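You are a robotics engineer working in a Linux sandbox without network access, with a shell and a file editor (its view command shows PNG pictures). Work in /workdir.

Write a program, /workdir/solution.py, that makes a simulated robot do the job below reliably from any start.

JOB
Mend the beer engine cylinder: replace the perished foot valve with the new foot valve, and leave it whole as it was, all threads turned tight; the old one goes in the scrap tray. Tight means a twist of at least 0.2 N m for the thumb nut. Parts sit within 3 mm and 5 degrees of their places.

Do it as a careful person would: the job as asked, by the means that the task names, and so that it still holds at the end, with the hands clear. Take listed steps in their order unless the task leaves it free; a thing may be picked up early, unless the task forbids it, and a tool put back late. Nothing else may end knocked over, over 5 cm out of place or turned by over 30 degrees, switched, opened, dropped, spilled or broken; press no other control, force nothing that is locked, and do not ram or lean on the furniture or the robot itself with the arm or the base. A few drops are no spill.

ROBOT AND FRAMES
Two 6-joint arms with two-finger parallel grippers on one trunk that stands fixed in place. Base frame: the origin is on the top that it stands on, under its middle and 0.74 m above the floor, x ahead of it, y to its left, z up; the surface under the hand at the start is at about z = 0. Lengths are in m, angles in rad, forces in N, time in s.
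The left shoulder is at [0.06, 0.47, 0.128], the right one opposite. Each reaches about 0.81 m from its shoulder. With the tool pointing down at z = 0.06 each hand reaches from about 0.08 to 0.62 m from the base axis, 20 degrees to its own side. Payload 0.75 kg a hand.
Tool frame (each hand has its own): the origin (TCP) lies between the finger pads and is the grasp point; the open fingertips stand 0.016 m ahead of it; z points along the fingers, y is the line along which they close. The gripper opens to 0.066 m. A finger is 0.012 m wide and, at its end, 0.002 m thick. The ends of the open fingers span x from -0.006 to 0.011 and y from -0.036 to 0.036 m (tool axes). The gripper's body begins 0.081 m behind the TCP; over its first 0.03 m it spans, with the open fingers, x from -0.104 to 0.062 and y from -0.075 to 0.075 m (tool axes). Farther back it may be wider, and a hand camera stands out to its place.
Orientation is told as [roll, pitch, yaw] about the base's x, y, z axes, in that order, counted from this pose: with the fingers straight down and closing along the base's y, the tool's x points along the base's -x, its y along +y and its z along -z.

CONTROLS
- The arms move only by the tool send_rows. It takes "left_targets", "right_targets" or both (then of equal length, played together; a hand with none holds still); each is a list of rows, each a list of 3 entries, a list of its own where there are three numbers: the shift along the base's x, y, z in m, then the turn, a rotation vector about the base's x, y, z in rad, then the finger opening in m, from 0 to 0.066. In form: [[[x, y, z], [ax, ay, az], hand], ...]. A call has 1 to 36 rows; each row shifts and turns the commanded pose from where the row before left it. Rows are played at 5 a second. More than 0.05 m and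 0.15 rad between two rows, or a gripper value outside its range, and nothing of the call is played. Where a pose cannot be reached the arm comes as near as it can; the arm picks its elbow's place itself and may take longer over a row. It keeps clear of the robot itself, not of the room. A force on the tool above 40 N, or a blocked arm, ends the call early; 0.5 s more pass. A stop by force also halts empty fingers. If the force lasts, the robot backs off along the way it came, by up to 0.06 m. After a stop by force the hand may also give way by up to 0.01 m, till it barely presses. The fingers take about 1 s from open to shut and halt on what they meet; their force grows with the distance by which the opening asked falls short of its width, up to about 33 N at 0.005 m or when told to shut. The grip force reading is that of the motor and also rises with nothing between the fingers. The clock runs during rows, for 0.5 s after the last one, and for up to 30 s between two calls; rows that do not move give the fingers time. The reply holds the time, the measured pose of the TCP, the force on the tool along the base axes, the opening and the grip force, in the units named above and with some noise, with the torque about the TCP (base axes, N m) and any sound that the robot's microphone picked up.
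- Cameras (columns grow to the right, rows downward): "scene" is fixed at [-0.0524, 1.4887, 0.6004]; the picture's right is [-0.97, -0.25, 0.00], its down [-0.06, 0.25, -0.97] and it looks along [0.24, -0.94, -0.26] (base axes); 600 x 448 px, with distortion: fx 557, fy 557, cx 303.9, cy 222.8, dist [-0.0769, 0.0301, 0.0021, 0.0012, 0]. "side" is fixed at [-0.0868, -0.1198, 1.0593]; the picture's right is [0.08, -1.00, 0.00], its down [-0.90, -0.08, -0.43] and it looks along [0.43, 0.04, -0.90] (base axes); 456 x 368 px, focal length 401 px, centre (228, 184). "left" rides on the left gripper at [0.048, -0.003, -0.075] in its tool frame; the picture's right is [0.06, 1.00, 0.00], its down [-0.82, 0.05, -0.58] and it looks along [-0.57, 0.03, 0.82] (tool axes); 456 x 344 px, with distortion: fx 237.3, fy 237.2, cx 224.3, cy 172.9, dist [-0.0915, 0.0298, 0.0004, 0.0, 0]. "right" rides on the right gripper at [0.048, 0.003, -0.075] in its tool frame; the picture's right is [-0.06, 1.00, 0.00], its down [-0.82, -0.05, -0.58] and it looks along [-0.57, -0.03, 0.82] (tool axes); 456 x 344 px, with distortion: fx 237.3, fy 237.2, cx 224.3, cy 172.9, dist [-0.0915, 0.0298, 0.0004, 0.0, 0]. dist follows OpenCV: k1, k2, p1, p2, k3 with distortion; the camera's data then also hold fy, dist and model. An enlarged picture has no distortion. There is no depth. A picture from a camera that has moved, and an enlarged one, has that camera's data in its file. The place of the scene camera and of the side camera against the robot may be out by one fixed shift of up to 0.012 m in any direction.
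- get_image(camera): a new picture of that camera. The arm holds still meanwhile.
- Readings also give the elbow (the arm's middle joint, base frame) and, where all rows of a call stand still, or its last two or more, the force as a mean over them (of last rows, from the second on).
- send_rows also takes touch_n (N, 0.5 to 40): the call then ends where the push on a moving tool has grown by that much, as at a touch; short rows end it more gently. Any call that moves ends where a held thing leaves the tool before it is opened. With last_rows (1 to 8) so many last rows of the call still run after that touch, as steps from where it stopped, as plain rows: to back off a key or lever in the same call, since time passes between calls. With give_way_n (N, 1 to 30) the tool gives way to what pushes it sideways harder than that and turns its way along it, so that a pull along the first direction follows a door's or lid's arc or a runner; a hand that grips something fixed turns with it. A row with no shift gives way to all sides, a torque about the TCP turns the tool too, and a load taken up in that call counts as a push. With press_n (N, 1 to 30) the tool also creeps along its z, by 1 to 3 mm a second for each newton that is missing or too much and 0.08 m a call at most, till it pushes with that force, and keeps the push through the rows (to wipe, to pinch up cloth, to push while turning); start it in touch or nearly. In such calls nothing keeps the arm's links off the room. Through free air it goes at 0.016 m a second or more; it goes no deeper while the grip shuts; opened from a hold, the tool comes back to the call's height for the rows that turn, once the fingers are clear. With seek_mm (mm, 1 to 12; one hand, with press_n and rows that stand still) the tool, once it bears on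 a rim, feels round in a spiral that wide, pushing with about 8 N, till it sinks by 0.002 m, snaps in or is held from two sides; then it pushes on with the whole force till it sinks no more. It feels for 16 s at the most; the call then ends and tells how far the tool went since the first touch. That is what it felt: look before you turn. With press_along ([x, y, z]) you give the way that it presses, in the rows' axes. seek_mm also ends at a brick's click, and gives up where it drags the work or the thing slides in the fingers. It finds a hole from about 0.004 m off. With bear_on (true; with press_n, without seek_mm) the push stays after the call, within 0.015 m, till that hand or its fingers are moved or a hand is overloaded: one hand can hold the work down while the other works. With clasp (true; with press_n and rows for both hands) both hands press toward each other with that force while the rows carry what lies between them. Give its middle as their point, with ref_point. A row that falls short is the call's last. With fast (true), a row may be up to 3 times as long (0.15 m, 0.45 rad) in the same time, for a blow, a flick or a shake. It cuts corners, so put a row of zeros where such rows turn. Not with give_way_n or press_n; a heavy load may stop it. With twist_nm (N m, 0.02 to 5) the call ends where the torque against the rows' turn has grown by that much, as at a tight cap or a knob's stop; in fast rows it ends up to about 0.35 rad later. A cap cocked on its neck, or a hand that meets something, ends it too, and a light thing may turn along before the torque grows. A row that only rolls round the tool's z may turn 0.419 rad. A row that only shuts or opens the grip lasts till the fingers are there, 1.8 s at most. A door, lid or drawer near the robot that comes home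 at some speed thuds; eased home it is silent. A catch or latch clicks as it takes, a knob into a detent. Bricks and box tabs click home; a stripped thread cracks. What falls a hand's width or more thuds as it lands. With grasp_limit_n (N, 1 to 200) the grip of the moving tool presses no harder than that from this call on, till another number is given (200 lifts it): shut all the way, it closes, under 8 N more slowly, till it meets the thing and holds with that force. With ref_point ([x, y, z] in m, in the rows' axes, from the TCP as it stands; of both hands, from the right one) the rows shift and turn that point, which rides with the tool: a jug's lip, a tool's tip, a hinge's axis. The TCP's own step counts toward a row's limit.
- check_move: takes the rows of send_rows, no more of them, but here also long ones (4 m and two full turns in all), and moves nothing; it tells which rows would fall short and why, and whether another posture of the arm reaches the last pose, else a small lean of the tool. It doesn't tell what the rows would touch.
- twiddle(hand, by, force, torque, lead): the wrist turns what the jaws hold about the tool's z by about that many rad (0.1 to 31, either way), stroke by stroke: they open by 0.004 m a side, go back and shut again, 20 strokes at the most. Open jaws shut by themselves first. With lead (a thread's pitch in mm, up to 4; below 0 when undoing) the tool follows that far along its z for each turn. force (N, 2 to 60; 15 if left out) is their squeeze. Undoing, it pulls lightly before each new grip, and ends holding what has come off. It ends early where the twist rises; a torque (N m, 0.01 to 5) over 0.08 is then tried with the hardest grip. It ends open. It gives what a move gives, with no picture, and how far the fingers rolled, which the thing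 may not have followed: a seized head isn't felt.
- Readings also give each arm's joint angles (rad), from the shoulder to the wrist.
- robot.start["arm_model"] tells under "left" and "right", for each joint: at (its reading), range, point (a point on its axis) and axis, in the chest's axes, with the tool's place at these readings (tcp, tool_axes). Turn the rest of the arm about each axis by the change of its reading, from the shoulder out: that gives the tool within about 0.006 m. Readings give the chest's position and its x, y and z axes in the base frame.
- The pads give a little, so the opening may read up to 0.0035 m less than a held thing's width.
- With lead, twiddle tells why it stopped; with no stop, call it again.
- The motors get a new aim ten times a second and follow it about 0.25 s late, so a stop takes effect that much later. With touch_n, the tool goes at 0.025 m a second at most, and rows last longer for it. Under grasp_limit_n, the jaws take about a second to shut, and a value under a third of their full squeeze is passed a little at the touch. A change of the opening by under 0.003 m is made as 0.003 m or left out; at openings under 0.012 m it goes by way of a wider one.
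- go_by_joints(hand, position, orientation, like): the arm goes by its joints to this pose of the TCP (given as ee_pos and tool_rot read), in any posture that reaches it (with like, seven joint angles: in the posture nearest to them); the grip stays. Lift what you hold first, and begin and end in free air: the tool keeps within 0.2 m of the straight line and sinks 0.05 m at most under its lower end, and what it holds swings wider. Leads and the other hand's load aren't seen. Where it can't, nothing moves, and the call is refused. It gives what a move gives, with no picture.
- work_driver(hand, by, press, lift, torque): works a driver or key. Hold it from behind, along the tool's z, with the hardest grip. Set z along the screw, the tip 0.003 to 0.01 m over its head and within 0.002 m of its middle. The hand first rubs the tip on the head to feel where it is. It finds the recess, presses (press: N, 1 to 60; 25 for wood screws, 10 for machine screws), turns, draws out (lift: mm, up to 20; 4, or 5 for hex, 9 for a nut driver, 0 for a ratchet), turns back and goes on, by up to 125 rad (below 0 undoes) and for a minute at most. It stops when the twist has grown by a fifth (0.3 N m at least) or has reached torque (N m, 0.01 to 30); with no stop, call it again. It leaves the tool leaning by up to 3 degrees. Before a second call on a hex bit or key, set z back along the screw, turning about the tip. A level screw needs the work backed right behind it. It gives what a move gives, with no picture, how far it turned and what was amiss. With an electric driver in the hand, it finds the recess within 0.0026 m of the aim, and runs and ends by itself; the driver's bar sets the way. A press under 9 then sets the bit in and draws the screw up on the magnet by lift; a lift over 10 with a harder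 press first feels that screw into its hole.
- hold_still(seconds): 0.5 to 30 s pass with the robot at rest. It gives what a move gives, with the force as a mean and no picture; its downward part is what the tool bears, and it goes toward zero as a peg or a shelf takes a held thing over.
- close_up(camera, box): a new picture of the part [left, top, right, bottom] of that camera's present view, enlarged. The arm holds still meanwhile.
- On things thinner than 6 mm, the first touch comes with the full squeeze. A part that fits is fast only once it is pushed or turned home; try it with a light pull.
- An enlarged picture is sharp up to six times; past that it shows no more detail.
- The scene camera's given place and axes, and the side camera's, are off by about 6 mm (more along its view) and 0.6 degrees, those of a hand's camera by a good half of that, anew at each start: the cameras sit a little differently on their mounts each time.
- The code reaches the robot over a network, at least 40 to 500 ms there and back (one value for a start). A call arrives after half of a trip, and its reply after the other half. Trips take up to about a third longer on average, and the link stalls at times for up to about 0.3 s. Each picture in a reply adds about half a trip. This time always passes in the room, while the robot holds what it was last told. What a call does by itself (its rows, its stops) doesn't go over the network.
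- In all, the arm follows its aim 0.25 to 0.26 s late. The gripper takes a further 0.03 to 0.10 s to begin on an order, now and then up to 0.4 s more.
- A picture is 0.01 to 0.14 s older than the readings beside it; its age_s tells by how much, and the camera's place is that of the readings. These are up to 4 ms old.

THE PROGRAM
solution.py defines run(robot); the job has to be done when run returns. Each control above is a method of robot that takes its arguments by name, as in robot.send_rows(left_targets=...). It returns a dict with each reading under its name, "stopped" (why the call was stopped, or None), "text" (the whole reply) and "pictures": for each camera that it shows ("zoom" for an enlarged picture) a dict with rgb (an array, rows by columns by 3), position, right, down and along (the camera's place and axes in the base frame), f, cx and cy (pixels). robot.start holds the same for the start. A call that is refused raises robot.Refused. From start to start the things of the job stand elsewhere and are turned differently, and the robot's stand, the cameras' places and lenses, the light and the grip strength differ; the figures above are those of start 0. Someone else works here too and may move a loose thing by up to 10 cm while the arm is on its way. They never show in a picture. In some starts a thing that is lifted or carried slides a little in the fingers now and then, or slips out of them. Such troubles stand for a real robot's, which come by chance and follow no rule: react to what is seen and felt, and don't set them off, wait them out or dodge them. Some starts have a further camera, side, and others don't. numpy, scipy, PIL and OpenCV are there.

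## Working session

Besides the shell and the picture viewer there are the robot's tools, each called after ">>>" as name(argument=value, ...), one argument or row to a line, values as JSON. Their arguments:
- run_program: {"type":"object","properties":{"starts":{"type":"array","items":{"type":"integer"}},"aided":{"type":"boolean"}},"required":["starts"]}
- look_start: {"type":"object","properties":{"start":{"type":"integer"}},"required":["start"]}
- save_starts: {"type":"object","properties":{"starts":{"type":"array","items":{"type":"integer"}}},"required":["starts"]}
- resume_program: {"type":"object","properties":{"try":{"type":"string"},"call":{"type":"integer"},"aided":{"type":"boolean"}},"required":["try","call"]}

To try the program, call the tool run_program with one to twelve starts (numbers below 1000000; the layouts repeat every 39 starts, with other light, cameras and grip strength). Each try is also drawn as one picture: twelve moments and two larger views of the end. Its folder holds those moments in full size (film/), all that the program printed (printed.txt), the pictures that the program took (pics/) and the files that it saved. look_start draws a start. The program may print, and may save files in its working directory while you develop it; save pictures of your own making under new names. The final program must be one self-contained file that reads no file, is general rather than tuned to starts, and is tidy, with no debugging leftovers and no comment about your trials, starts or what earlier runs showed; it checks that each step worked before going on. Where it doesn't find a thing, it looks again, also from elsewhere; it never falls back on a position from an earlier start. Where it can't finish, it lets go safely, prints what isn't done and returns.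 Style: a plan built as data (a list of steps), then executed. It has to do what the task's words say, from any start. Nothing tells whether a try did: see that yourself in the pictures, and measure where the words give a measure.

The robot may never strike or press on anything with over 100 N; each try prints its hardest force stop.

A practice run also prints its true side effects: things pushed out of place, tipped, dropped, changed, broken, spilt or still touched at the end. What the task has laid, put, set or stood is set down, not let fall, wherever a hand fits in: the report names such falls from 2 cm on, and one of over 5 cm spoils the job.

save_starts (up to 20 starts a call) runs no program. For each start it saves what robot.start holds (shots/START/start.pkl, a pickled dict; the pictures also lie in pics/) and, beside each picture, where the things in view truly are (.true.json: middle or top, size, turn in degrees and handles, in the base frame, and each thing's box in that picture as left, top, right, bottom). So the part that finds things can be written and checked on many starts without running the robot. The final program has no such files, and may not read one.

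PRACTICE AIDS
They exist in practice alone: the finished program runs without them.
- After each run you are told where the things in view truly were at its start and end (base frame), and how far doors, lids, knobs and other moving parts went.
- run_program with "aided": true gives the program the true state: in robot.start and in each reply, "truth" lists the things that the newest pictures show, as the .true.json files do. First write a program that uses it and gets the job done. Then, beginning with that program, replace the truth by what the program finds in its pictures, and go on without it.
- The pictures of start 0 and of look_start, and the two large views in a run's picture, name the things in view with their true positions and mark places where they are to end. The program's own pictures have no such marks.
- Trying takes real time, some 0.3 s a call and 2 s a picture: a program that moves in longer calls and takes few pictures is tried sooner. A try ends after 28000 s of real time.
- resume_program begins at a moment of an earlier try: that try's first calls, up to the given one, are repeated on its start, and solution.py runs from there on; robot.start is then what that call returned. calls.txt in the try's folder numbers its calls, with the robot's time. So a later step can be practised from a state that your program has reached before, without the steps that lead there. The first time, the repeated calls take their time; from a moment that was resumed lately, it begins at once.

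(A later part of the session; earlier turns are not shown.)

```bash
cd /workdir && cat src/e_bench.py src/f_hand.py
```

```text
# ---------------------------------------------------------------- the bench

CELL, HALF = 0.004, 0.6


def grid(middle, half, step):
    side = np.arange(-half, half + step / 2, step)
    return np.stack(np.meshgrid(middle[0] + side, middle[1] + side, [0.0], indexing="ij"), -1)[:, :, 0]


def distance_to(mask):
    return cv2.distanceTransform((~mask).astype(np.uint8), cv2.DIST_L2, 5) * CELL


def by_seat(name, T, within=0.008):
    return name in SEATS and np.hypot(*(T - SEATS[name])[:2, 3]) < within and tilt_of(T) < 60 * DEG


class Bench:
    """Where the things are, in the axes of the cylinder's base, and the room that they leave."""

    def __init__(self):
        self.floor = grid((0, 0), HALF, CELL)
        self.bare = np.zeros(self.floor.shape[:2], bool)
        self.things, self.last, self.reliefs = {}, {}, {}

    def note(self, name, T):
        self.things[name] = self.last[name] = T
        self.reliefs.clear()

    def forget(self, name):
        self.reliefs.clear()
        return self.things.pop(name, None)

    def on_cylinder(self, name):
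        """Whether a part is in or straight above its seat."""
        T = self.things[name]
        return name == "base" or (by_seat(name, T) and tilt_of(T) < UPRIGHT)

    def in_tray(self, name):
        middle = apply(inv(self.things["tray"]) @ self.things[name], KINDS[name].middle)
        return np.abs(middle / (0.05, 0.036, 0.035)).max() < 1

    def cells(self, points):
        return tuple(np.clip(np.round((points[:, :2] + HALF) / CELL).astype(int), 0, len(self.floor) - 1).T)

    def relief(self, margin=0.0, but=()):
        """The height of the highest thing within margin of each cell."""
        key = margin, tuple(but)
        if key not in self.reliefs:
            if margin:
                size = 2 * round(margin / CELL) + 1
                heights = cv2.dilate(self.relief(0.0, but), cv2.getStructuringElement(cv2.MORPH_ELLIPSE, (size, size)))
            else:
                heights = np.full(self.bare.shape, -0.002, np.float32)
                for name in set(self.things) - set(but):
                    points = apply(self.things[name], KINDS[name].skin)
                    np.maximum.at(heights, self.cells(points), points[:, 2].astype(np.float32))
            self.reliefs[key] = heights
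        return self.reliefs[key]

    def rise(self, points, margin, but=()):
        """How far points have to rise to be above everything within margin of them."""
        return (self.relief(margin, but)[self.cells(points)] - points[:, 2]).max()

    def room(self, points, but=()):
        """The widest of some margins that points keep from everything."""
        return next((m for m in (0.028, 0.02, 0.012, 0.008, CELL, CELL / 4) if self.rise(points, m, but) < 0), 0.0)

    def clutter(self, points):
        """Of those of some points that are low, the share that is over neither bare wood nor a known thing."""
        cells = self.cells(points[points[:, 2] < 0.05])
        return (~self.bare[cells] & (self.relief(0.008)[cells] < 0)).sum() / max(len(cells[0]), 100)

    def ways_out(self, name, length):
        """The shifts along the bench that take a part the farthest from the other things, the best first."""
        space = distance_to(self.relief(0.0, (name,)) > 0)
        middle = apply(self.things[name], KINDS[name].middle)
        return sorted((length * spin(angle * DEG)[:3, 0] for angle in ALL_ROUND[::2]),
                      key=lambda way: -space[self.cells(spaced(middle, middle + way, CELL))].mean())[:4]

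    def off_wall(self, points):
        """How far some points keep from the wall, with its back to which the leaflet stands."""
        return 0.0965 - apply(inv(self.things["leaflet"]), points)[:, 0].max() if "leaflet" in self.things else np.inf

    def top(self):
        """The cells of the bench's top as far as it has been seen: those within the wide stretches of bare wood."""
        ahead = apply(inv(self.things["mast"]), self.floor)[..., 0]
        wide = np.argwhere((distance_to(~self.bare) > 0.018) & (ahead > -0.05))
        hull = cv2.fillConvexPoly(np.zeros(self.bare.shape, np.uint8), cv2.convexHull(wide[:, ::-1].astype(np.int32)), 1)
        return distance_to(hull > 0) < 0.02

    def ledges(self):
        """The places on other things where a fallen part may come to lie."""
        tops = (("cover", 0.016, (0.016, 0.038, 0)), ("cover", 0.016, (-0.016, 0.038, 0)),
                ("base", 0.034, (0, 0.048, 0)), ("tray", 0.004, (0.022, 0, 0)))
        return [apply(self.things[name], UP * height + side * np.array(aside))
                for name, height, aside in tops if name in self.things for side in (1, -1)]

    def sunk(self, name, T):
        """How deep a thing at T would reach into what it lies on."""
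        lowest = -KINDS[name].depth(T)
        top = self.relief(0.0, (name,))[self.cells(apply(T, [KINDS[name].middle]))][0]
        return (top if 0 < top < lowest + 0.01 and not by_seat(name, T) else 0) - lowest

    def aloft(self, name, T):
        """How high a thing at T would float above all that could bear it."""
        return -self.rise(apply(T, KINDS[name].skin), 0.0, (name, "leaflet")) - 0.002

    def mistaken(self, name, T, eye):
        """Whether what is seen at T, away from its seat, is another thing: it is inside that, or in line with its axis."""
        middle = apply(T, [KINDS[name].middle])
        others = [(KINDS[other], place) for other, place in self.things.items() if other != name]
        axes = [([Round(0.005, 0, 2 * kind.middle[2])], place) for kind, place in others if isinstance(kind, Part)]
        inside = hidden(middle, middle + UP * 1e-5, [(kind.solids, place) for kind, place in others], 0.003)
        return not by_seat(name, T) and (inside[0] or name in SEATS and hidden(2 * middle - eye, eye, axes)[0])

    def scan(self, view, camera, wood, covered):
        """Note which of the cells that a picture shows are bare wood; those in a shadow stay what they were."""
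        seen = apply(inv(camera), self.floor)
        pixels = view.project(seen)
        shown = view.inside(pixels, 4) & (np.linalg.norm(seen, axis=-1) < 0.6)
        shown &= sample(covered.astype(np.float32), pixels) == 0
        plain = self.bare | (sample(view.off_tint(wood), pixels) < 1)
        self.bare[shown] = (plain & (sample(view.likeness(wood, None), pixels) < 0.5))[shown]

    def free_place(self, name, waist, elbow_room):
        """The best place to stand a part: on bare wood before the robot, in easy reach, out of the work's way; or None."""
        part, relief = KINDS[name], self.relief(0.0, (name,))
        reach = np.linalg.norm(self.floor - waist, axis=-1)
        around = distance_to(~self.bare | (relief > 0)) - part.radius
        slack = [around - 0.03, reach - 0.23, 0.46 - reach]
        if part.tall:
            slack.append(distance_to(relief > TALL) - part.radius - 0.05 - elbow_room)
            slack += [np.linalg.norm(self.floor - self.things[site][:3, 3], axis=-1) - 0.15
                      for site in ("base", "new valve", "tray") if site in self.things]
        else:
            slack.append(distance_to(relief > TALL) - 0.1 - elbow_room)
        score = np.minimum(np.min(slack, 0), 0.01) - 0.06 * np.linalg.norm(self.floor, axis=-1)
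        ahead, left, _ = np.moveaxis(apply(inv(self.things["mast"]), self.floor), -1, 0)
        score[(around < 0.012) | (reach < 0.19) | (reach > 0.52) | (ahead < -0.07) | (left > 0.55)] = -np.inf
        return self.floor[np.unravel_index(score.argmax(), score.shape)] if np.isfinite(score.max()) else None


# ---------------------------------------------------------------- getting about

HEADROOM = 0.045


class Hand:
    """Moves the hand, and what it holds, clear of the things on the bench."""

    def __init__(self, arm, bench):
        self.arm, self.bench = arm, bench
        self.held = self.hold = self.width = None
        self.foiled = []

    @property
    def load(self):
        """The held part's solids, as the fingers squash them."""
        part, way = KINDS[self.held], self.hold[1, :3]
        squash = pose(axes=np.eye(3) - np.outer(way, way) * max(1 - (self.arm.opening + 0.0016) / self.width, 0))
        return [Placed(solid, squash) for solid in part.solids] if part.soft else part.solids

    def points(self, T, opening, load=True):
        """Points all over the hand and its load at T, the lower the farther they are from the fingertips."""
        points = hand_points(round(opening + 0.002, 2))
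        slack = 0.04 * np.linalg.norm(points - UP * TIP_Z, axis=1)
        points = apply(T, points) - UP * slack[:, None]
        if self.held and load:
            return np.vstack([points, apply(T @ self.hold, KINDS[self.held].skin[::2])])
        return points

    def tool_for(self, T):
        """The tool's pose that has the held part's foot at T; down between the rods it can lean only a little."""
        part, tool = KINDS[self.held], T @ inv(self.hold)
        if by_seat(self.held, T, 0.02) and apply(SEATS[self.held], part.middle)[2] < 0.05:
            proper = T @ inv(part.hold)
            turn = gap_between(proper, tool)[3:]
            axes = rot(unit(turn) * min(np.linalg.norm(turn), 2 * DEG)) @ proper[:3, :3]
            tool = pose(T[:3, 3] - axes @ self.hold[:3, 3], axes)
        return tool

    def off_bench(self, T, opening, level=0.0):
        """How far the tool has to rise from T for the fingertips to clear the bench, or a higher level."""
        return max(level + 0.0005 - self.points(T, opening, False)[:, 2].min(), 0.0)

    def hover(self, T, opening, least=0.0, but=()):
        """T, raised till the hand and its load are well above everything near them."""
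        points = self.points(T, opening)
        return raised(T, max(self.bench.rise(points, 0.024, but) + 0.013, HEADROOM - points[:, 2].min(), least))

    def posture(self, T):
        """The joint angles for T, or None where the arm falls short or its links would touch something."""
        q = self.arm.reading_for(T)[1]
        if q is None:
            return None
        shoulder, elbow, wrist = apply(self.arm.to_bench, self.arm.chain.frames(q)[1][[1, 2, 4]])
        links = np.vstack([spaced((shoulder + elbow) / 2, elbow, 0.01), spaced(elbow, wrist, 0.01)])
        off_wall = min(self.bench.off_wall(links) - 0.03, self.bench.off_wall(self.points(T, OPEN)))
        return q if off_wall > 0.025 and self.bench.rise(links - UP * 0.035, 0.04, ("arm's foot",)) < 0 else None

    def choose(self, options, opening, but=(), least=CELL):
        """Of options, each a tool pose, a penalty and a value, the value of the one that is easiest to get at, or None."""
        ranked = []
        for T, penalty, value in options:
            points = self.points(T, opening, False)
            room = self.bench.room(points, but)
            roll = wrap(tool_angles(T)[0] - self.arm.heading(T[:3, 3])) * self.arm.chain.axes[5, 2]
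            if room >= least:
                penalty += 20 * self.bench.clutter(points) + 3 * sum(close(T, other, 0.03, 0.6) for other in self.foiled)
                ranked.append((penalty + 0.024 / room + 0.1 * abs(roll - self.arm.q[5]) + 0.05 * roll ** 2, T, value, room))
        for _, T, value, room in sorted(ranked, key=lambda entry: entry[0]):
            if self.posture(T) is not None and self.posture(self.hover(T, opening, 0.02)) is not None:
                log(f"   choose room {room} clutter {self.bench.clutter(self.points(T, opening, False)):.2f} yaw {dg(tool_angles(T)[0])} lean {dg(tool_angles(T)[1])} at {mm(T[:3, 3])}")  #D
                return value
        return None

    def rise(self):
        """Straight up into free air, and away from the mast, which is too tall to get over."""
        arm = self.arm
        top = self.hover(arm.tool, arm.opening, but=("mast",))
        if top[2, 3] > arm.tool[2, 3] + 0.005:
            arm.plumb(top)
        if self.hover(top, OPEN)[2, 3] > 0.5 > top[2, 3]:
            away = unit((top - self.bench.things["mast"])[:3, 3] * (1, 1, 0))
            arm.go(self.hover(pose(0.04 * away) @ top, arm.opening, but=("mast",)))

    def arch(self, start, goal, turn, opening):
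        """The heights above the straight way that clear everything on it, or None if they are out of reach."""
        shares = np.linspace(0, 1, int(np.linalg.norm(gap_between(start, goal)[:3]) / 0.015 + abs(turn) / 0.12) + 4)
        line = between(start, goal, turn, shares)
        need = np.array([self.hover(T, opening)[2, 3] for T in line])
        need[1:-1] = np.max([need[:-2], need[1:-1], need[2:]], 0)
        tops = np.minimum(np.maximum.accumulate(need), np.maximum.accumulate(need[::-1])[::-1])
        heights = tops - [T[2, 3] for T in line]
        for T, height in list(zip(line, heights))[2:-1:3]:
            if self.posture(spin_about(raised(T, height), self.arm.heading(T[:3, 3]))) is None:
                return None
        return np.r_[0, shares, 1], np.r_[0, heights, 0]

    def route(self, goal, opening):
        """Legs over everything on the way to a goal in free air; where that is out of reach, by a nearer way."""
        arm, q = self.arm, self.posture(goal)
        if q is None:
            return None
        start, turn = arm.tool, arm.turn_to(q)
        arch = self.arch(start, goal, turn, opening)
        if arch is not None:
            return [(goal, arch)]
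        yaw = tool_angles(between(start, goal, turn, [0.5])[0])[0]
        for share in (0, 1, 0.5):
            for reach in (0.33, 0.26, 0.4):
                place = arm.waist + reach * unit((start + (goal - start) * share)[:3, 3] * (1, 1, 0) - arm.waist)
                via = self.hover(pose(place, tool_axes(yaw)), opening)
                legs = [(b, self.arch(a, b, turn / 2, opening)) for a, b in ((start, via), (via, goal))]
                if self.posture(via) is not None and all(arch is not None for _, arch in legs):
                    log("   via", mm(via[:3, 3]))  #D
                    return legs
        return None

    def reach(self, goal, opening=None):
        """Go to a goal in free air, if there is a way; returns whether there is."""
        self.rise()
        legs = self.route(goal, max(self.arm.opening, opening or 0))
        for T, arch in legs or ():
            self.arm.asked = self.arm.asked if opening is None else opening
            self.arm.go(T, arch=arch)
        return legs is not None

    def travel(self, goal, opening=None):
        if not self.reach(goal, opening):
            raise Trouble("the arm finds no way there")

    def shut(self, name, width):
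        """Grip a part, and take it off the bench's list."""
        self.arm.grip(0)
        log(f"   shut on {name}: {mm(self.arm.opening)}")  #D
        if not width - (max(0.35 * width, 0.005) if KINDS[name].soft else 0.005) < self.arm.opening < width + 0.003:
            raise Trouble(f"the fingers did not get the {name}")
        hold = inv(self.arm.tool) @ self.bench.forget(name)
        gripped = apply(hold, UP * apply(inv(hold), PADS)[2])
        self.held, self.hold, self.width = name, pose((0, -gripped[1], 0)) @ hold, width

    def let_go(self, opening):
        self.bench.note(self.held, self.arm.tool @ self.hold)
        self.held = None
        self.arm.grip(opening)


def spin_about(T, yaw):
    """The tool pose T, turned about its own z to this yaw."""
    return pose(T[:3, 3], tool_axes(yaw, tool_angles(T)[1]))
```

```bash
cd /workdir && cat src/g_sight.py src/i_plan.py
```

```text
# ---------------------------------------------------------------- looking

SIDES = ((0, 8), (65, 10), (-65, 10), (0, 24), (120, 0), (-120, 0), (0, -8))
SWEEP = ((0.18, 0.2), (0.0, 0.2), (-0.14, 0.0), (-0.15, -0.12), (0.03, -0.15), (0.15, 0.0), (0.13, -0.22))


class Lookout:
    """Finds the things with the hand's camera, and keeps the arm's calibration."""

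    def __init__(self, hand):
        self.hand, self.arm, self.bench = hand, hand.arm, hand.bench
        self.eye, self.wood = Eye(hand.arm), None
        self.landmark = CYLINDER.solids
        self.hopes = {name: np.ones(self.bench.bare.shape) for name in KINDS}

    def screens(self, camera, but=()):
        """All that may hide something from the camera, in its axes."""
        tool, hand = inv(self.eye.mount), self.hand
        bodies = [(fingers(self.arm.opening, 0.0007), tool)]
        if hand.held and hand.held not in but:
            bodies.append((hand.load, tool @ hand.hold))
        return bodies + [(KINDS[name].solids, inv(camera) @ T) for name, T in self.bench.things.items() if name not in but]

    def stand_off(self, target, turn, lean, distance=0.33):
        """Bring the camera to where it sees target from one side; returns whether the arm gets there."""
        T = pose(axes=tool_axes(self.arm.heading(target) + turn * DEG)) @ pitched(-lean * DEG)
        ahead = self.eye.mount[:3, 3] + distance * np.array([-np.sin(18 * DEG), 0, np.cos(18 * DEG)])
        return self.hand.reach(self.hand.hover(pose(target - apply(T, ahead)) @ T, OPEN), None if self.hand.held else OPEN)

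    def views(self, target, distance=0.3):
        """Stand off from target on one side after another."""
        return (True for turn, lean in SIDES if self.stand_off(target, turn, lean, distance))

    def sight(self, picture=None):
        """Correct the calibration by a sight of the cylinder's base; returns whether it was recognised."""
        cal, whole = self.arm.cal, self.landmark is CYLINDER.solids
        view, camera = picture or self.eye.picture(BASE.skin[::40], 25 if len(cal.sights) < 3 else 6)
        levers = cal.levers(self.arm.q)
        T, J = cal.expect(view.told, levers)
        others = self.screens(camera, self.bench.things if whole else ("base",))
        fit = locate(view, self.landmark, T, J @ cal.cov @ J.T + cal.wobble(T, 2), others)
        dev_fit("sight", view, self.landmark, T, fit, others, inv(self.eye.mount))  #D
        if fit.share < 0.5 or fit.count < 40:
            return False
        cal.sights.append((view.told, levers, fit))
        cal.solve()
        return True

    def sight_fingers(self):
        """Correct the camera's place on the hand by a sight of the fingertips against bare wood."""
        arm, cal = self.arm, self.arm.cal
        arm.grip(0.035)
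        view, _ = self.eye.picture(apply(arm.tool, [(0.01, y, z) for y in (-0.026, 0.026) for z in (TIP_Z, -0.012)]), 15)
        T = inv(self.eye.mount)
        A = adjoint(inv(T))
        fit = locate(view, fingers(arm.opening), T, A @ cal.cov[cal.MOUNT, cal.MOUNT] @ A.T + cal.wobble(T, 0.5))
        dev_fit("fingers", view, fingers(arm.opening), T, fit, ())  #D
        if fit.share < 0.5:
            return False
        cal.finger_sights.append((self.eye.nominal, fit))
        cal.solve()
        return True

    def find_cylinder(self):
        """Look over the bench from high up, and make the cylinder's base the origin."""
        arm, cal = self.arm, self.arm.cal
        for heading, lean in ((-55, 10), (-25, 10), (-85, 10), (-55, 25), (-55, -3)):
            arm.go(standing(*arm.waist[:2], 0.33, heading * DEG) @ pose((0.22, 0, 0), TOOL_DOWN) @ pitched(-lean * DEG))
            view, camera = self.eye.picture()
            self.wood = np.median(view.tint[:view.height // 4], (0, 1)) if self.wood is None else self.wood
            mask, shown = view.likeness(self.wood, CYLINDER.tint), ~view.covered(self.screens(camera))
            for T in likely_poses(view, camera, mask, shown, CYLINDER, grid(camera[:3, 3], 0.45, 0.005).reshape(-1, 3), 5):
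                cal.guess = T
                if self.sight((view, camera)):
                    return
                cal.guess = np.eye(4)
        raise Trouble("the cylinder was not found")

    def has_tint(self, view, kind, T, others):
        """Whether a thing that is known by its tint shows it, at T in the camera's axes."""
        if kind.tint is None:
            return True
        marks = apply(T, kind.marks)
        pixels = view.project(marks[~hidden(marks, np.zeros(3), others)])
        return sample(view.likeness(self.wood, kind.tint), pixels).sum() > 0.15 * view.inside(pixels).sum()

    def fit(self, name, guesses, picture=None, shift=0.003, turn=2.0):
        """Fit a thing at the best of some guesses and note its pose; returns whether it was recognised."""
        kind, searching = KINDS[name], len(guesses) > 1
        view, camera = picture or self.eye.picture(np.vstack([apply(T, kind.skin[::11]) for T in guesses]), max(12, 2400 * shift))
        others = self.screens(camera, (name,))
        edges = view.tinted(self.wood, kind.tint) if kind.outline else view

        def near(T):
            lift, lean = (0.004, 5 * DEG if tilt_of(T) > 0.2 else DEG) if isinstance(kind, Part) else (0.00005, 0.01 * DEG)
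            spread = doubt(T, pose(apply(T, kind.marks.mean(0))), (shift, shift, lift), (lean, lean, turn * DEG))
            return locate(edges, kind.outline or kind.solids, inv(camera) @ T, spread, others, 1 if searching else 3)

        def merit(fit):
            T = camera @ fit.T
            if fit.count < kind.count or searching and self.bench.mistaken(name, T, camera[:3, 3]):
                return 0.0
            return fit.least - 15 * max(self.bench.sunk(name, T) - 0.004, searching * (self.bench.aloft(name, T) - 0.006), 0)

        def worth(fit):
            return max(merit(fit) - kind.share, 0) * fit.count

        fits = [near(T) for T in guesses]
        for keep in (5, 2) if searching else (1,):
            fits = sorted(fits, key=merit)[-keep:]
            fits += [near(camera @ fit.T) for fit in fits if merit(fit) < kind.share + 0.1]
        fit = max(fits, key=lambda fit: (worth(fit), merit(fit)))
        if worth(fit) and 180 in kind.tilts and not by_seat(name, camera @ fit.T):
            flipped = near(kind.flipped(camera @ fit.T))
            if worth(flipped) > 1.5 * worth(fit) + 8: log("   FLIPPED", worth(fit), worth(flipped))  #D
            fit = flipped if worth(flipped) > 1.5 * worth(fit) + 8 else fit
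        dev_fit(name, view, kind.outline or kind.solids, inv(camera) @ guesses[0], fit, others, camera=camera)  #D
        if merit(fit) < kind.share + 0.1 * searching or not self.has_tint(view, kind, fit.T, others):
            return False
        T = camera @ fit.T
        back = (camera - T)[:3, 3]
        self.bench.note(name, pose(back / back[2] * max(self.bench.sunk(name, T) - 0.0015, 0)) @ T)
        return True

    def glance(self, wanted=(), around=(0, 0), half=0.45):
        """Take in all that the camera sees: the wanted things, if they are in view, and where the wood is bare."""
        view, camera = self.eye.picture()
        for name in wanted:
            kind, hope = KINDS[name], self.hopes[name]
            mask, shown = view.likeness(self.wood, kind.tint), ~view.covered(self.screens(camera))
            places = grid(around, half, max(0.003, kind.radius / 25)).reshape(-1, 3)
            places = places[np.linalg.norm(places - self.arm.waist, axis=1) < 0.72]
            for T in likely_poses(view, camera, mask, shown, kind, places, 3, lambda some: hope[self.bench.cells(some)]):
                spot = apply(T, kind.marks.mean(0)) * (1, 1, 0)
                guesses = [pose(spot - apply(rest, kind.marks.mean(0)) * (1, 1, 0)) @ rest for rest in kind.rests]
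                if self.fit(name, guesses, (view, camera) if kind.radius > 0.1 else None, 0.006, 6):
                    break
                if not kind.tint:
                    hope[np.linalg.norm(self.bench.floor - spot, axis=-1) < 0.016] *= 0.5
        self.bench.scan(view, camera, self.wood, view.covered(self.screens(camera)))
        dev_glance(self, view, camera)  #D

    def missing(self, names):
        return [name for name in names if name not in self.bench.things]

    def overviews(self):
        """Stand off from one stretch of the bench after another, and again from other sides."""
        return (True for first, (x, y) in product(range(4), SWEEP)
                if any(self.stand_off(np.array([x, y, 0]), turn, lean + 6, 0.36) for turn, lean in SIDES[first:]))

    def sweep(self, needed):
        """Look over the bench till the needed things are found."""
        for looks, _ in enumerate(self.overviews(), 1):
            self.glance(self.missing(needed))
            if looks >= 5 and not self.missing(needed):
                return
        raise Trouble("not found: " + ", ".join(self.missing(needed)))

    def searches(self, name, last):
        """Look for a thing step by step: at its seat, toppled where it last was, round about, then all over the bench."""
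        kind, seated = KINDS[name], by_seat(name, last, 0.03)
        place = apply(last, kind.middle) * (1, 1, 0)
        ledges = [ledge for ledge in self.bench.ledges() if np.hypot(*(ledge - place)[:2]) < 0.08 + kind.radius]
        for _ in self.views(place + UP * min(last[2, 3], ROD_TOP) / 2 * (np.hypot(*place[:2]) < 0.1)):
            for guesses in kind.perches(SEATS[name]) if seated else ():
                yield self.fit(name, guesses, None, 0.004, 6)
            yield self.fit(name, [pose((last - rest)[:3, 3] * (1, 1, 0)) @ rest for rest in kind.rests], None, 0.005, 6)
            yield self.glance([name], place, 0.3)
            for ledge in ledges:
                yield self.fit(name, [pose(ledge) @ rest for rest in kind.rests], None, 0.009, 6)
        for _ in self.overviews():
            yield self.glance([name])

    def borne_out(self, name):
        """Whether a thing that has just been found is on the bench, and seen from another side too if the arm reaches one."""
        T, seen = self.bench.things[name], []
        middle = apply(T, KINDS[name].middle)
        if not self.bench.top()[self.bench.cells(middle[None])][0]:
            return False
        first = unit((self.arm.tool @ self.eye.mount)[:3, 3] - middle)
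        for _ in self.views(middle):
            if unit((self.arm.tool @ self.eye.mount)[:3, 3] - middle) @ first < np.cos(15 * DEG):
                seen.append(self.fit(name, [T, raised(T, self.bench.sunk(name, T))]))
                if seen[-1] or len(seen) > 3:
                    break
        return any(seen) or not seen

    def find(self, name):
        """Find a thing that is not where it was; the likeliest places are near, were bare and are not yet tried."""
        self.bench.forget(name)
        away = np.linalg.norm((self.bench.floor - self.bench.last[name][:3, 3])[..., :2], axis=-1)
        self.hopes[name] = np.where(distance_to(self.bench.bare) < 0.005, 1.0, 0.5) / np.hypot(1, away / 0.25)
        self.hopes[name][~self.bench.top()] *= 0.5
        log(f"   find {name}")  #D
        if DEV.get('nf'): raise Trouble("dev: no more searching")  #D
        for _ in self.searches(name, self.bench.last[name]):
            T = self.bench.things.get(name)
            if T is not None and (KINDS[name].tint or by_seat(name, T) or self.borne_out(name)):
                return
            self.bench.forget(name)
        raise Trouble(f"the {name} was not found")

    def confirm(self, name):
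        """Look whether a thing is where it was; if it isn't, find it. Returns whether it was there."""
        T = self.bench.things[name]
        if not self.fit(name, [T]):
            self.find(name)
            alike = [self.bench.things[name] @ spin(angle * DEG) for angle in KINDS[name].spins]
            self.bench.note(name, max(alike, key=lambda found: found[:3, 0] @ T[:3, 0]))
        return close(T, self.bench.things[name], 0.008, 0.2)

    def tray_is_empty(self):
        """Whether the scrap tray's floor is red all over."""
        floor = grid((0, 0), 0.05, 0.001)[:, 16:-16].reshape(-1, 3) + UP * 0.004
        floor = apply(self.bench.things["tray"], floor)
        view, camera = self.eye.picture(floor)
        seen = apply(inv(camera), floor)
        pixels = view.project(seen[~hidden(seen, np.zeros(3), self.screens(camera, ("old valve",)))])
        redness = (sample(view.tint, pixels[view.inside(pixels)]) - self.wood) @ RED / np.dot(RED, RED)
        log("   not red", (redness < 0.35).sum(), len(redness))  #D
        return (redness < 0.35).sum() < 20

    def regard_load(self):
        """Measure how the held part sits in the fingers, in which it may have slid or swung; returns whether that is seen."""
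        hand, part, mount = self.hand, KINDS[self.hand.held], self.eye.mount
        view, camera = self.eye.picture(apply(self.arm.tool @ hand.hold, part.skin[::7]), 16)
        others, down = self.screens(camera, (hand.held, *self.bench.things)), -self.arm.tool[2, :3]
        pads, fits = pose(PADS), []
        for swings in ((0,), (-4, 4, -9, 9, -15, 15)):
            for drop, swing in [(drop, swing) for drop in (0, 0.003, 0.006, 0.009) for swing in swings]:
                guess = pose(down * drop) @ pads @ pitched(swing * DEG) @ inv(pads) @ hand.hold
                spread = doubt(guess, pads, (0.0012, 0.0005, 0.001), np.array([0.5, 0.5 if part.soft else 1.2, 1]) * DEG)
                fit = locate(view, hand.load, inv(mount) @ guess, spread, others, 1)
                fits.append((fit.share - 5 * drop - 0.06 * bool(swing), len(fits), fit))
            merit, _, fit = max(fits)
            if merit > 0.5:
                break
        dev_fit("held", view, hand.load, inv(mount) @ hand.hold, fit, others, camera=mount)  #D
        log("     ", np.round([f[0] for f in fits[:10]], 2))  #D
        if fit.share > 0.38:
            hand.hold = mount @ fit.T
        return fit.share > 0.38


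# ---------------------------------------------------------------- the plan

PLAN = [
    (Fitter.survey, (), "find the things"),
    (Fitter.stand_up, ("new valve",), "stand the new valve upright"),
    (Fitter.unscrew, ("left nut",), "take off the left nut"),
    (Fitter.unscrew, ("right nut",), "take off the right nut"),
    (Fitter.park, ("cover",), "take off the cover"),
    (Fitter.park, ("piston",), "take out the piston"),
    (Fitter.park, ("barrel",), "take off the barrel"),
    (Fitter.park, ("cage",), "take out the valve cage"),
    (Fitter.scrap, ("old valve",), "put the perished valve in the scrap tray"),
    (Fitter.seat, ("new valve",), "fit the new valve"),
    (Fitter.seat, ("cage",), "put back the valve cage"),
    (Fitter.seat, ("barrel",), "put back the barrel"),
    (Fitter.seat, ("piston",), "put back the piston"),
    (Fitter.seat, ("cover",), "put back the cover"),
    (Fitter.run_down, ("left nut",), "run the left nut down"),
    (Fitter.run_down, ("right nut",), "run the right nut down"),
    (Fitter.tighten, ("right nut", "left nut"), "tighten the nuts"),
    (Fitter.inspect, (), "make sure that the cylinder is whole"),
    (Fitter.scrap, ("old valve",), "make sure that the perished valve is in the scrap tray"),
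    (Fitter.withdraw, (), "take the hand clear"),
]
ATTEMPTS = 8


def carry_out(fitter, step, arguments, purpose):
    """Do one step, beginning it again after a trouble; returns whether it got done."""
    for attempt in range(ATTEMPTS):
        try:
            if attempt:
                fitter.recover()
            step(fitter, *arguments)
            return True
        except Trouble as trouble:
            print(f"Trouble while trying to {purpose}: {trouble}")
            dev_trouble(fitter, trouble)  #D
    return False


def run(robot):
    fitter, first = dev_begin(robot)  #D
    fitter = Fitter(robot)  #F
    for number, (step, arguments, purpose) in enumerate(PLAN):
        if number < first: continue  #D
        if dev_step(fitter, number, purpose): return  #D
        if not carry_out(fitter, step, arguments, purpose):
            carry_out(fitter, Fitter.give_up, (), "let go safely")
            print("Not done: " + "; ".join(purpose for _, _, purpose in PLAN[number:]))
            return
    print("The cylinder is whole again with its new valve, and the old one is in the scrap tray.")
```

```bash
cd /workdir && head -c 29000 src/h_work.py
```

```text
# ---------------------------------------------------------------- the work

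SWING = 2.8
FREE_NUT = 0.171
TIGHT = 0.3
OFF_NUT = NUT.width + 0.01
PECKS = [(0, 0)] + [0.00055 * np.sqrt(k) * np.array([np.cos(2.4 * k), np.sin(2.4 * k)]) for k in range(16)]


class Grip(NamedTuple):
    """A way to take a part: its pose on the bench and in the tool, its width there, and the opening to come with."""

    place: np.ndarray
    hold: np.ndarray
    width: float
    opening: float


class Fitter:
    """The steps of the job; each may be begun again after a trouble."""

    def __init__(self, robot):
        self.arm, self.bench = Arm(robot), Bench()
        self.hand = Hand(self.arm, self.bench)
        self.look = Lookout(self.hand)

    def survey(self):
        """Find the cylinder, calibrate the arm on it, and find the other things."""
        arm, bench, look = self.arm, self.bench, self.look
        if not arm.cal.sights:
            look.find_cylinder()
        bench.note("base", np.eye(4))
        for name in ["old valve", "cage"] + OUTSIDE:
            bench.note(name, SEATS[name])
        sights = 0
        for turn, lean in SIDES:
            bench.note("arm's foot", pose(arm.waist))
            bench.note("mast", inv(arm.cal.base))
            if sights < 4 and look.stand_off(UP * 0.05, turn, lean, 0.34):
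                sights += look.sight()
        if sights < 3:
            raise Trouble("the cylinder was not made out from enough sides")
        look.sweep(["leaflet", "tray", "new valve"])
        look.find("tray")
        if not any(look.sight_fingers() for _ in look.views(self.clear_place("cage"), 0.25)):
            raise Trouble("the fingers were not made out")

    def clear_place(self, name, elbow_room=0.0):
        """A place to stand a part, which has just been seen to be free."""
        seen, overviews = [], self.look.overviews()
        for _ in range(16):
            place = self.bench.free_place(name, self.arm.waist, elbow_room)
            if place is not None:
                if any(np.linalg.norm(place - other) < 0.05 for other in seen):
                    return place
                seen.append(place)
            if any(overviews if place is None else self.look.views(place)):
                self.look.glance()
        raise Trouble(f"there is no free place for the {name}")

    def best_grip(self, name, grips, least=CELL):
        """Of grips with one opening, each with its penalty, the one that is easiest to get at, or None."""
        bench = self.bench
        beside = [other for other in bench.things if other == name or bench.on_cylinder(name) and bench.on_cylinder(other)]
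        options = [(grip.place @ inv(grip.hold), penalty, grip) for grip, penalty in grips]
        return self.hand.choose(options, grips[0][0].opening, beside, least) if grips else None

    def proper_grip(self, name):
        """The grip on an upright part with which it can be seated, if possible facing as it did; or None."""
        part, T = KINDS[name], self.bench.things[name]
        if tilt_of(T) > UPRIGHT:
            return None
        seated = self.bench.on_cylinder(name)
        poses = [standing(*T[:3, 3], angle * DEG + (0 if seated else yaw_of(T)))
                 for angle in (part.seat_spins if seated else part.spins)]
        return self.best_grip(name, [(Grip(T, part.hold, part.width, wide_for(part.width)), 0.6 * (k > 0))
                                     for k, T in enumerate(poses)])

    def slanted_grips(self, name, width, frames, opening, most_tilt):
        """Grips across a part in any pose from which it can be set down at most_tilt or less, with their penalties."""
        hand, part, T = self.hand, KINDS[name], self.bench.things[name]
        level, grips = 0.002 - part.depth(T) if part.depth(T) < -0.002 else 0.0, []
        for frame, slant, flip in product(frames, np.arange(0, 360, 6) * DEG, (0, np.pi)):
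            tool = T @ frame @ pitched(slant) @ pose(axes=tool_axes(flip)) @ pose(-PADS - (0.003, 0, 0))
            if tilt_of(tool) > np.pi - MOST_LEAN and (lift := hand.off_bench(tool, opening, level)) < 0.004:
                for lift in (lift, 0.005):
                    hold = inv(raised(tool, lift)) @ T
                    rest = part.rest_for(hold)
                    lean = np.pi - min(tilt_of(tool), tilt_of(rest @ inv(hold)))
                    if lean < MOST_LEAN + DEG and tilt_of(rest) < most_tilt and hand.off_bench(rest @ inv(hold), opening) < 0.006:
                        askew = abs(tool[2, 1]) + abs(hold[1, 2]) * np.hypot(*hold[1, :2])
                        penalty = 2 * lean + 3 * tilt_of(rest) + 20 * apply(rest, part.middle)[2] + 3 * askew + 300 * lift
                        grips.append((Grip(T, hold, width, opening), penalty))
        return grips

    def any_grip(self, name):
        """A grip on a part as it lies, or None.

        Those that bring it more upright come first; where there is little room, the fingers open no wider than they must.
        """
        part, T = KINDS[name], self.bench.things[name]
        for gain, wide, (width, frames) in product((20 * DEG, -np.pi), (True, False), part.spans(T)):
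            opening, least = (wide_for(width), CELL) if wide else (min(width + 0.008, OPEN), CELL / 4)
            grips = self.slanted_grips(name, width, frames, opening, max(tilt_of(T) - gain, (part.sway + 1) * DEG))
            if grip := self.best_grip(name, grips, least):
                return grip
        return None

    def take(self, name, grip_for):
        """Grip a part and lift it clear; grip_for gives the way to do so from where it is."""
        arm, bench, hand, look = self.arm, self.bench, self.hand, self.look
        for _ in range(4):
            grip = grip_for(name)
            if grip is None:
                raise Trouble(f"the hand has no room at the {name}")
            T, hold, width, opening = grip
            bench.note(name, T)
            above = hand.hover(T @ inv(hold), wide_for(width), 0.02)
            hand.travel(above, wide_for(width))
            if bench.on_cylinder(name):
                look.sight()
            if look.confirm(name):
                break
        else:
            raise Trouble(f"the {name} does not stay where it is seen")
        if not close(arm.tool, above, 0.015, 0.1):
            hand.travel(above, wide_for(width))
        arm.asked = opening
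        goal = bench.things[name] @ inv(hold)
        goal = raised(goal, hand.off_bench(goal, opening))
        try:
            arm.descend(goal)
            dev_show(self, "grip at", goal)  #D
            hand.shut(name, width)
        except Trouble:
            if not bench.on_cylinder(name):
                hand.foiled.append(goal)
            raise
        arm.go(raised(arm.tool, 0.015), 0.03, touching=True)
        hand.rise()

    def set_down(self, places, opening):
        """Set the held part down in the best of some poses, each with its penalty."""
        hand, name, options = self.hand, self.hand.held, []
        for T, penalty in places:
            short = hand.off_bench(T @ inv(hand.hold), opening)
            if short < 0.012:
                options.append((raised(T, short) @ inv(hand.hold), penalty + 100 * short, raised(T, short)))
        T = hand.choose(options, opening)
        if T is None:
            raise Trouble(f"the hand has no room to set the {name} down")
        hand.travel(hand.hover(T @ inv(hand.hold), opening, 0.02))
        hold = hand.hold
        if self.look.regard_load() and tilt_of(inv(hold) @ hand.hold) > 8 * DEG:
            raise Trouble(f"the {name} has swung in the fingers")
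        self.lower(T)
        hand.let_go(opening)
        hand.rise()

    def lower(self, T):
        """Bring the held part straight down till it just bears on what is under it at T."""
        arm, goal = self.arm, self.hand.tool_for(T)
        if arm.tool[2, 3] > goal[2, 3] + 0.012:
            arm.plumb(raised(goal, 0.007), 0.06)
        arm.go(goal, 0.015, touching=True)
        for _ in range(5):
            height = arm.tool[2, 3]
            dev_show(self, "lowered", goal)  #D
            arm.rows([np.r_[0, 0, -0.0012, 0, 0, 0]])
            if height - arm.tool[2, 3] < 0.0005:
                break
        dev_show(self, "bears", goal)  #D

    def put_by(self, place):
        """Set the held part down on the bench, as upright as the grip allows, and look how it has come to rest."""
        name = self.hand.held
        rest, outward = KINDS[name].rest_for(self.hand.hold), unit(place - self.arm.waist)
        poses = [standing(*place, angle * DEG) @ rest for angle in ALL_ROUND]
        self.set_down([(T, T[:3, 2] @ outward) for T in poses], wide_for(self.hand.width))
        self.look.confirm(name)

    def fingertip_on(self, name, way):
        """The tool's pose with the shut fingertips on a part's top, behind its middle for a shift this way; or None."""
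        bench, options = self.bench, []
        points = apply(bench.things[name], KINDS[name].skin)
        rim = points[(points @ (UP - 0.15 * unit(way))).argmax()]
        for side, lean, yaw in product(ALL_ROUND[::2], (5, 18, 30, 45), ALL_ROUND[::2]):
            tool = spin(side * DEG) @ pitched(lean * DEG) @ pose(axes=tool_axes(yaw * DEG))
            tips = apply(tool, hand_points(0.0))
            for inset in (0.003, 0.007):
                T = pose(rim + inset * unit(way) - tips[tips[:, 2].argmin()]) @ tool
                if bench.room(self.hand.points(pose(way) @ T, 0.0), (name,)):
                    options.append((T, lean / 15 + 600 * inset, T))
        return self.hand.choose(options, 0.0, (name,), CELL / 4)

    def slide_out(self, name):
        """Draw a part out of a tight corner, under the shut fingertips."""
        for way in self.bench.ways_out(name, 0.05):
            if (T := self.fingertip_on(name, way)) is not None:
                break
        else:
            raise Trouble(f"no fingertip gets at the {name}")
        self.hand.travel(self.hand.hover(T, 0.0, 0.02), 0.0)
        self.arm.descend(raised(T, 0.003))
        dev_show(self, f"slide {mm(way)}", T)  #D
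        self.arm.rows([np.zeros(6)] * 4 + [np.r_[way / 20, 0, 0, 0]] * 20, press_n=2, press_along=[0, 0, -1])
        dev_show(self, "slid", T)  #D
        self.bench.note(name, pose(way / 2) @ self.bench.things[name])
        self.look.find(name)

    def take_anyhow(self, name):
        """Pick a part up as it lies, minding the rack, which a leaning hand could meet."""
        part, bench = KINDS[name], self.bench
        place = apply(bench.things[name], part.middle) * (1, 1, 0)
        if "rack" not in bench.things and any(self.look.views(place)):
            self.look.glance(["rack"], place, 0.22)
        for _ in range(3):
            if self.any_grip(name):
                break
            self.slide_out(name)
        self.take(name, self.any_grip)

    def stand_up(self, name):
        """Have a part stand where the hand has room for the proper grip; one that lies is turned up in stages."""
        for _ in range(8):
            if self.proper_grip(name):
                return
            place = self.clear_place(name, 0.05)
            self.take_anyhow(name)
            self.put_by(place)
        raise Trouble(f"the {name} does not stand")

    def fetch(self, name):
        """Take a part in the proper grip."""
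        self.stand_up(name)
        self.take(name, self.proper_grip)

    def park(self, name):
        """Have a part stand on the bench, out of the way of the work."""
        self.stand_up(name)
        if np.hypot(*self.bench.things[name][:2, 3]) < 0.08 + 0.05 * KINDS[name].tall:
            place = self.clear_place(name)
            self.fetch(name)
            self.put_by(place)

    def in_tray(self, name):
        """Look whether a part lies in the scrap tray."""
        bench, look = self.bench, self.look
        loose = self.hand.held != name and not bench.on_cylinder(name)
        expected = loose and bench.in_tray(name)
        for _ in look.views(bench.things["tray"][:3, 3]):
            look.confirm("tray")
            if not expected:
                break
            if not look.tray_is_empty():
                return True
        if loose:
            look.confirm(name)
        return loose and bench.in_tray(name)

    def scrap(self, name):
        """Have a part lie in the scrap tray."""
        hand, part = self.hand, KINDS[name]
        if self.in_tray(name):
            return
        if self.proper_grip(name):
            self.fetch(name)
        else:
            self.take_anyhow(name)
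        self.in_tray(name)
        tray = self.bench.things["tray"]
        tools = [(spin(self.arm.heading(tray[:3, 3])) @ pitched(-lean * DEG) @ pose(axes=tool_axes(yaw * DEG)), lean / 8)
                 for lean in (0, 12, 24) for yaw in ALL_ROUND[::2]]
        self.set_down([(pose(apply(tray, (x, 0, 0.004))) @ part.resting(tool @ hand.hold), penalty + 40 * abs(x))
                       for x in (0, 0.02, -0.02) for tool, penalty in tools], hand.width + 0.012)
        if not self.in_tray(name):
            raise Trouble(f"the {name} is not in the tray")

    def check_load(self):
        if not self.look.regard_load():
            raise Trouble(f"the {self.hand.held} was not made out in the fingers")

    def enter(self, T, gate, host):
        """Feed the held part, upright as at T, into a close fit; where it stays on the rim, try beside."""
        arm, hand = self.arm, self.hand
        top = self.bench.things[host]
        centre = T[:2, 3] + 0.5 * apply(top, UP * (gate - top[2, 3]))[:2]
        for attempt, aside in enumerate(PECKS):
            above = pose((*(centre + aside), gate + 0.003), T[:3, :3])
            arm.plumb(hand.tool_for(raised(above, 0.001)), 0.02 if attempt else 0.06)
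            if attempt % 6 == 2 or (not attempt and gate == max(KINDS[hand.held].gates)):
                self.look.regard_load()
                self.look.sight()
            goal, foot = hand.tool_for(above), hand.hold[:3, 3]
            arm.settle(goal, 0.0004, foot, 0.02)
            dev_show(self, f"gate {gate} try {attempt}", goal, foot)  #D
            for _ in range(4):
                height = apply(arm.tool, foot)[2]
                arm.go(raised(goal, height - above[2, 3] - 0.0035), 0.01, touching=True)
                dev_show(self, "  in?", goal, foot)  #D
                if apply(arm.tool, foot)[2] < gate - 0.0025:
                    return
                if height < gate + 0.0015 and apply(arm.tool, foot)[2] > height - 0.001:
                    break
        raise Trouble(f"the {hand.held} does not go in")

    def seat(self, name):
        """Put a part in its place on the cylinder."""
        bench, hand, part = self.bench, self.hand, KINDS[name]
        self.fetch(name)
        seats = [(SEATS[name] @ spin(angle * DEG), 2.0 * bool(angle)) for angle in part.seat_spins]
        T = hand.choose([(hand.tool_for(T), penalty, T) for T, penalty in seats], wide_for(part.width),
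                        [n for n in bench.things if bench.on_cylinder(n)])
        if T is None:
            raise Trouble(f"the hand has no room at the {name}'s seat")
        hand.travel(hand.hover(hand.tool_for(T), wide_for(part.width)))
        self.check_load()
        for gate, host in part.gates.items():
            self.enter(T, gate, host)
        self.lower(T)
        hand.let_go(wide_for(part.width))
        hand.rise()
        self.look.sight()
        self.look.confirm(name)
        self.check_seat(name)

    def check_seat(self, name, most_tilt=3 * DEG):
        T = self.bench.things[name]
        if not by_seat(name, T, 0.0028) or T[2, 3] > SEATS[name][2, 3] + 0.0025 or tilt_of(T) > most_tilt:
            raise Trouble(f"the {name} does not sit in its place")

    def wind(self, end):
        """Turn the open fingers to one end of the wrist's swing."""
        self.arm.roll(self.arm.q[5] - end)

    def nut_grip(self, T):
        """The tool's pose, at its present yaw, with a nut at T on its axis."""
        return pose(T[:3, 3] + UP * NUT.tip, tool_axes(tool_angles(self.arm.tool)[0])) @ pose((-NUT.aside, 0, -TIP_Z))

    def over_rod(self, name, opening=None):
        """Bring the hand over a nut's rod, ready for pure turns of the wrist."""
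        place = SEATS[name][:3, 3] + UP * 0.03
        self.hand.travel(self.hand.hover(pose(place, tool_axes(self.arm.heading(place))), wide_for(NUT.width), 0.025), opening)
        self.arm.take_aim()

    def comes_up(self):
        """Pull lightly on what is in the fingers; returns whether it follows."""
        arm = self.arm
        height, force = arm.tool[2, 3], arm.reply["left_ft_force"][2]
        for _ in range(5):
            arm.rows([np.r_[UP * 0.004, 0, 0, 0]])
            log("   pull", mm(arm.tool[2, 3] - height), arm.reply["left_ft_force"][2] - force)  #D
            if arm.reply["left_ft_force"][2] < force - 10:
                break
            if arm.tool[2, 3] > height + 0.003:
                return True
        return False

    def unscrew(self, name):
        """Spin a nut off its rod and stand it on the bench."""
        arm, bench, hand, look = self.arm, self.bench, self.hand, self.look
        if not bench.on_cylinder(name):
            return self.park(name)
        place = self.clear_place(name)
        self.over_rod(name, OFF_NUT)
        look.sight()
        look.landmark = BASE.solids
        look.confirm(name)
        for _ in range(14):
            self.wind(-SWING)
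            T = bench.things[name]
            arm.descend(self.nut_grip(T), 0.001)
            hand.shut(name, NUT.width)
            arm.roll(-2 * SWING, 0.0015)
            dev_show(self, "stroke", self.nut_grip(T))  #D
            if T[2, 3] > FREE_NUT - 0.0015 and self.comes_up():
                return self.put_by(place)
            hand.let_go(OFF_NUT)
            bench.note(name, raised(T, min(PITCH * SWING / np.pi, FREE_NUT - T[2, 3])))
        raise Trouble(f"the {name} does not come off")

    def start_nut(self, name):
        """Put a nut on its rod and turn it till the thread takes."""
        arm, hand = self.arm, self.hand
        if not self.on_rod(self.bench.things[name]):
            self.fetch(name)
            self.over_rod(name)
            self.wind(SWING)
            self.check_load()
            T = standing(*SEATS[name][:2, 3], FREE_NUT, yaw_of(arm.tool @ hand.hold))
            self.enter(T, ROD_TOP, "base")
            self.lower(T)
            arm.roll(2 * SWING, -PITCH, twist_nm=TIGHT)
            hand.let_go(OFF_NUT)

    def on_rod(self, T):
        return np.hypot(T[0, 3], abs(T[1, 3]) - ROD_Y) < 0.004 and 0.15 < T[2, 3] < ROD_TOP - 0.002

    def stroke(self, name, angle, rate=0.41):
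        """Turn a nut down its rod, or up it by a negative angle; returns whether it came tight."""
        arm, T = self.arm, self.bench.things[name]
        self.wind(angle / 2)
        arm.descend(self.nut_grip(T), 0.001)
        self.hand.shut(name, NUT.width)
        tight = arm.roll(angle, -PITCH * angle / (2 * np.pi), rate, twist_nm=TIGHT if angle > 0 else 4 * TIGHT)
        dev_show(self, f"stroke {angle:.1f}", self.nut_grip(T))  #D
        tight = tight and by_seat(name, arm.tool @ self.hand.hold, 0.0065)
        self.hand.let_go(OFF_NUT)
        self.bench.note(name, raised(T, -PITCH * (angle / 2 - arm.q[5]) / (2 * np.pi)))
        return tight

    def height_of(self, name):
        """Look how far a nut stands above its seat; endless if it is not on its rod."""
        self.over_rod(name, OFF_NUT)
        self.look.confirm(name)
        log("   height", name, mm((self.bench.things[name] - SEATS[name])[2, 3]), dev_truth("nut", "cover"))  #D
        return (self.bench.things[name] - SEATS[name])[2, 3] if self.on_rod(self.bench.things[name]) else np.inf

    def run_down(self, name):
        """Have a nut on its rod, all but touching the cover, which one tight nut alone would tip."""
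        for _ in range(7):
            self.start_nut(name)
            height = self.height_of(name)
            if -0.0008 < height < 0.001:
                return
            if height < np.inf:
                angle = 2 * np.pi * (height - (0.0009 if height > 0.0025 else 0.0004)) / PITCH
                count = int(np.ceil(abs(angle) / (2 * SWING)))
                if any(self.stroke(name, angle / count) for _ in range(count)) and self.height_of(name) > 0.002:
                    self.stroke(name, -2 * SWING)
                    raise Trouble(f"the {name} binds on its rod")
        raise Trouble(f"the {name} does not run down")

    def tighten(self, *nuts):
        """Turn the nuts by turns, a little at a time to keep the cover level, till each stops a new stroke early."""
        in_a_row = 0
        for name in nuts * 12:
            if abs(self.height_of(name)) > 0.002:
                in_a_row = 0
                for nut in sorted(nuts, key=self.height_of):
                    self.run_down(nut)
            else:
                in_a_row = in_a_row + 1 if self.stroke(name, 3.0, 0.1) and self.arm.q[5] > 0 else 0
            if in_a_row > len(nuts):
                return
        raise Trouble("the nuts do not come tight")

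    def inspect(self):
        """Look whether the cylinder is whole as it was."""
        self.look.landmark = CYLINDER.solids
        if not any(self.look.sight() and self.look.fit("cover", [SEATS["cover"]]) for _ in self.look.views(UP * 0.08, 0.34)):
            raise Trouble("the cylinder does not look whole")
        self.check_seat("cover", 1.6 * DEG)

    def withdraw(self):
        """Leave the hand open and high above the bench, near the arm's foot."""
        heading = self.arm.heading(np.zeros(3)) + 30 * DEG
        self.hand.travel(standing(*self.arm.waist[:2], 0.3, heading) @ pose((0.22, 0, 0), TOOL_DOWN), OPEN)

    def free_hand(self):
        """After a trouble: give up a part that has left the fingers or is fast on its rod, and set any other down."""
        arm, hand, name = self.arm, self.hand, self.hand.held
        if name:
            arm.grip(0)
            if arm.opening < hand.width / 2:
                log("   DROPPED", name, mm((arm.tool @ hand.hold)[:3, 3]))  #D
                hand.let_go(0.0)
                self.bench.forget(name)
            elif self.on_rod(arm.tool @ hand.hold):
                hand.let_go(wide_for(NUT.width))
        elif not arm.asked:
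            arm.grip(min(arm.opening + 0.012, OPEN))
        hand.rise()
        if hand.held:
            self.put_by(self.clear_place(name, 0.05))

    def recover(self):
        """Get ready to begin a step again, and find what has been lost."""
        self.free_hand()
        for name in self.look.missing(self.bench.last):
            self.look.find(name)

    def give_up(self):
        """Set down what is in the hand, search no more, and take the hand clear."""
        self.bench.last = dict(self.bench.things)
        self.free_hand()
        self.withdraw()
```

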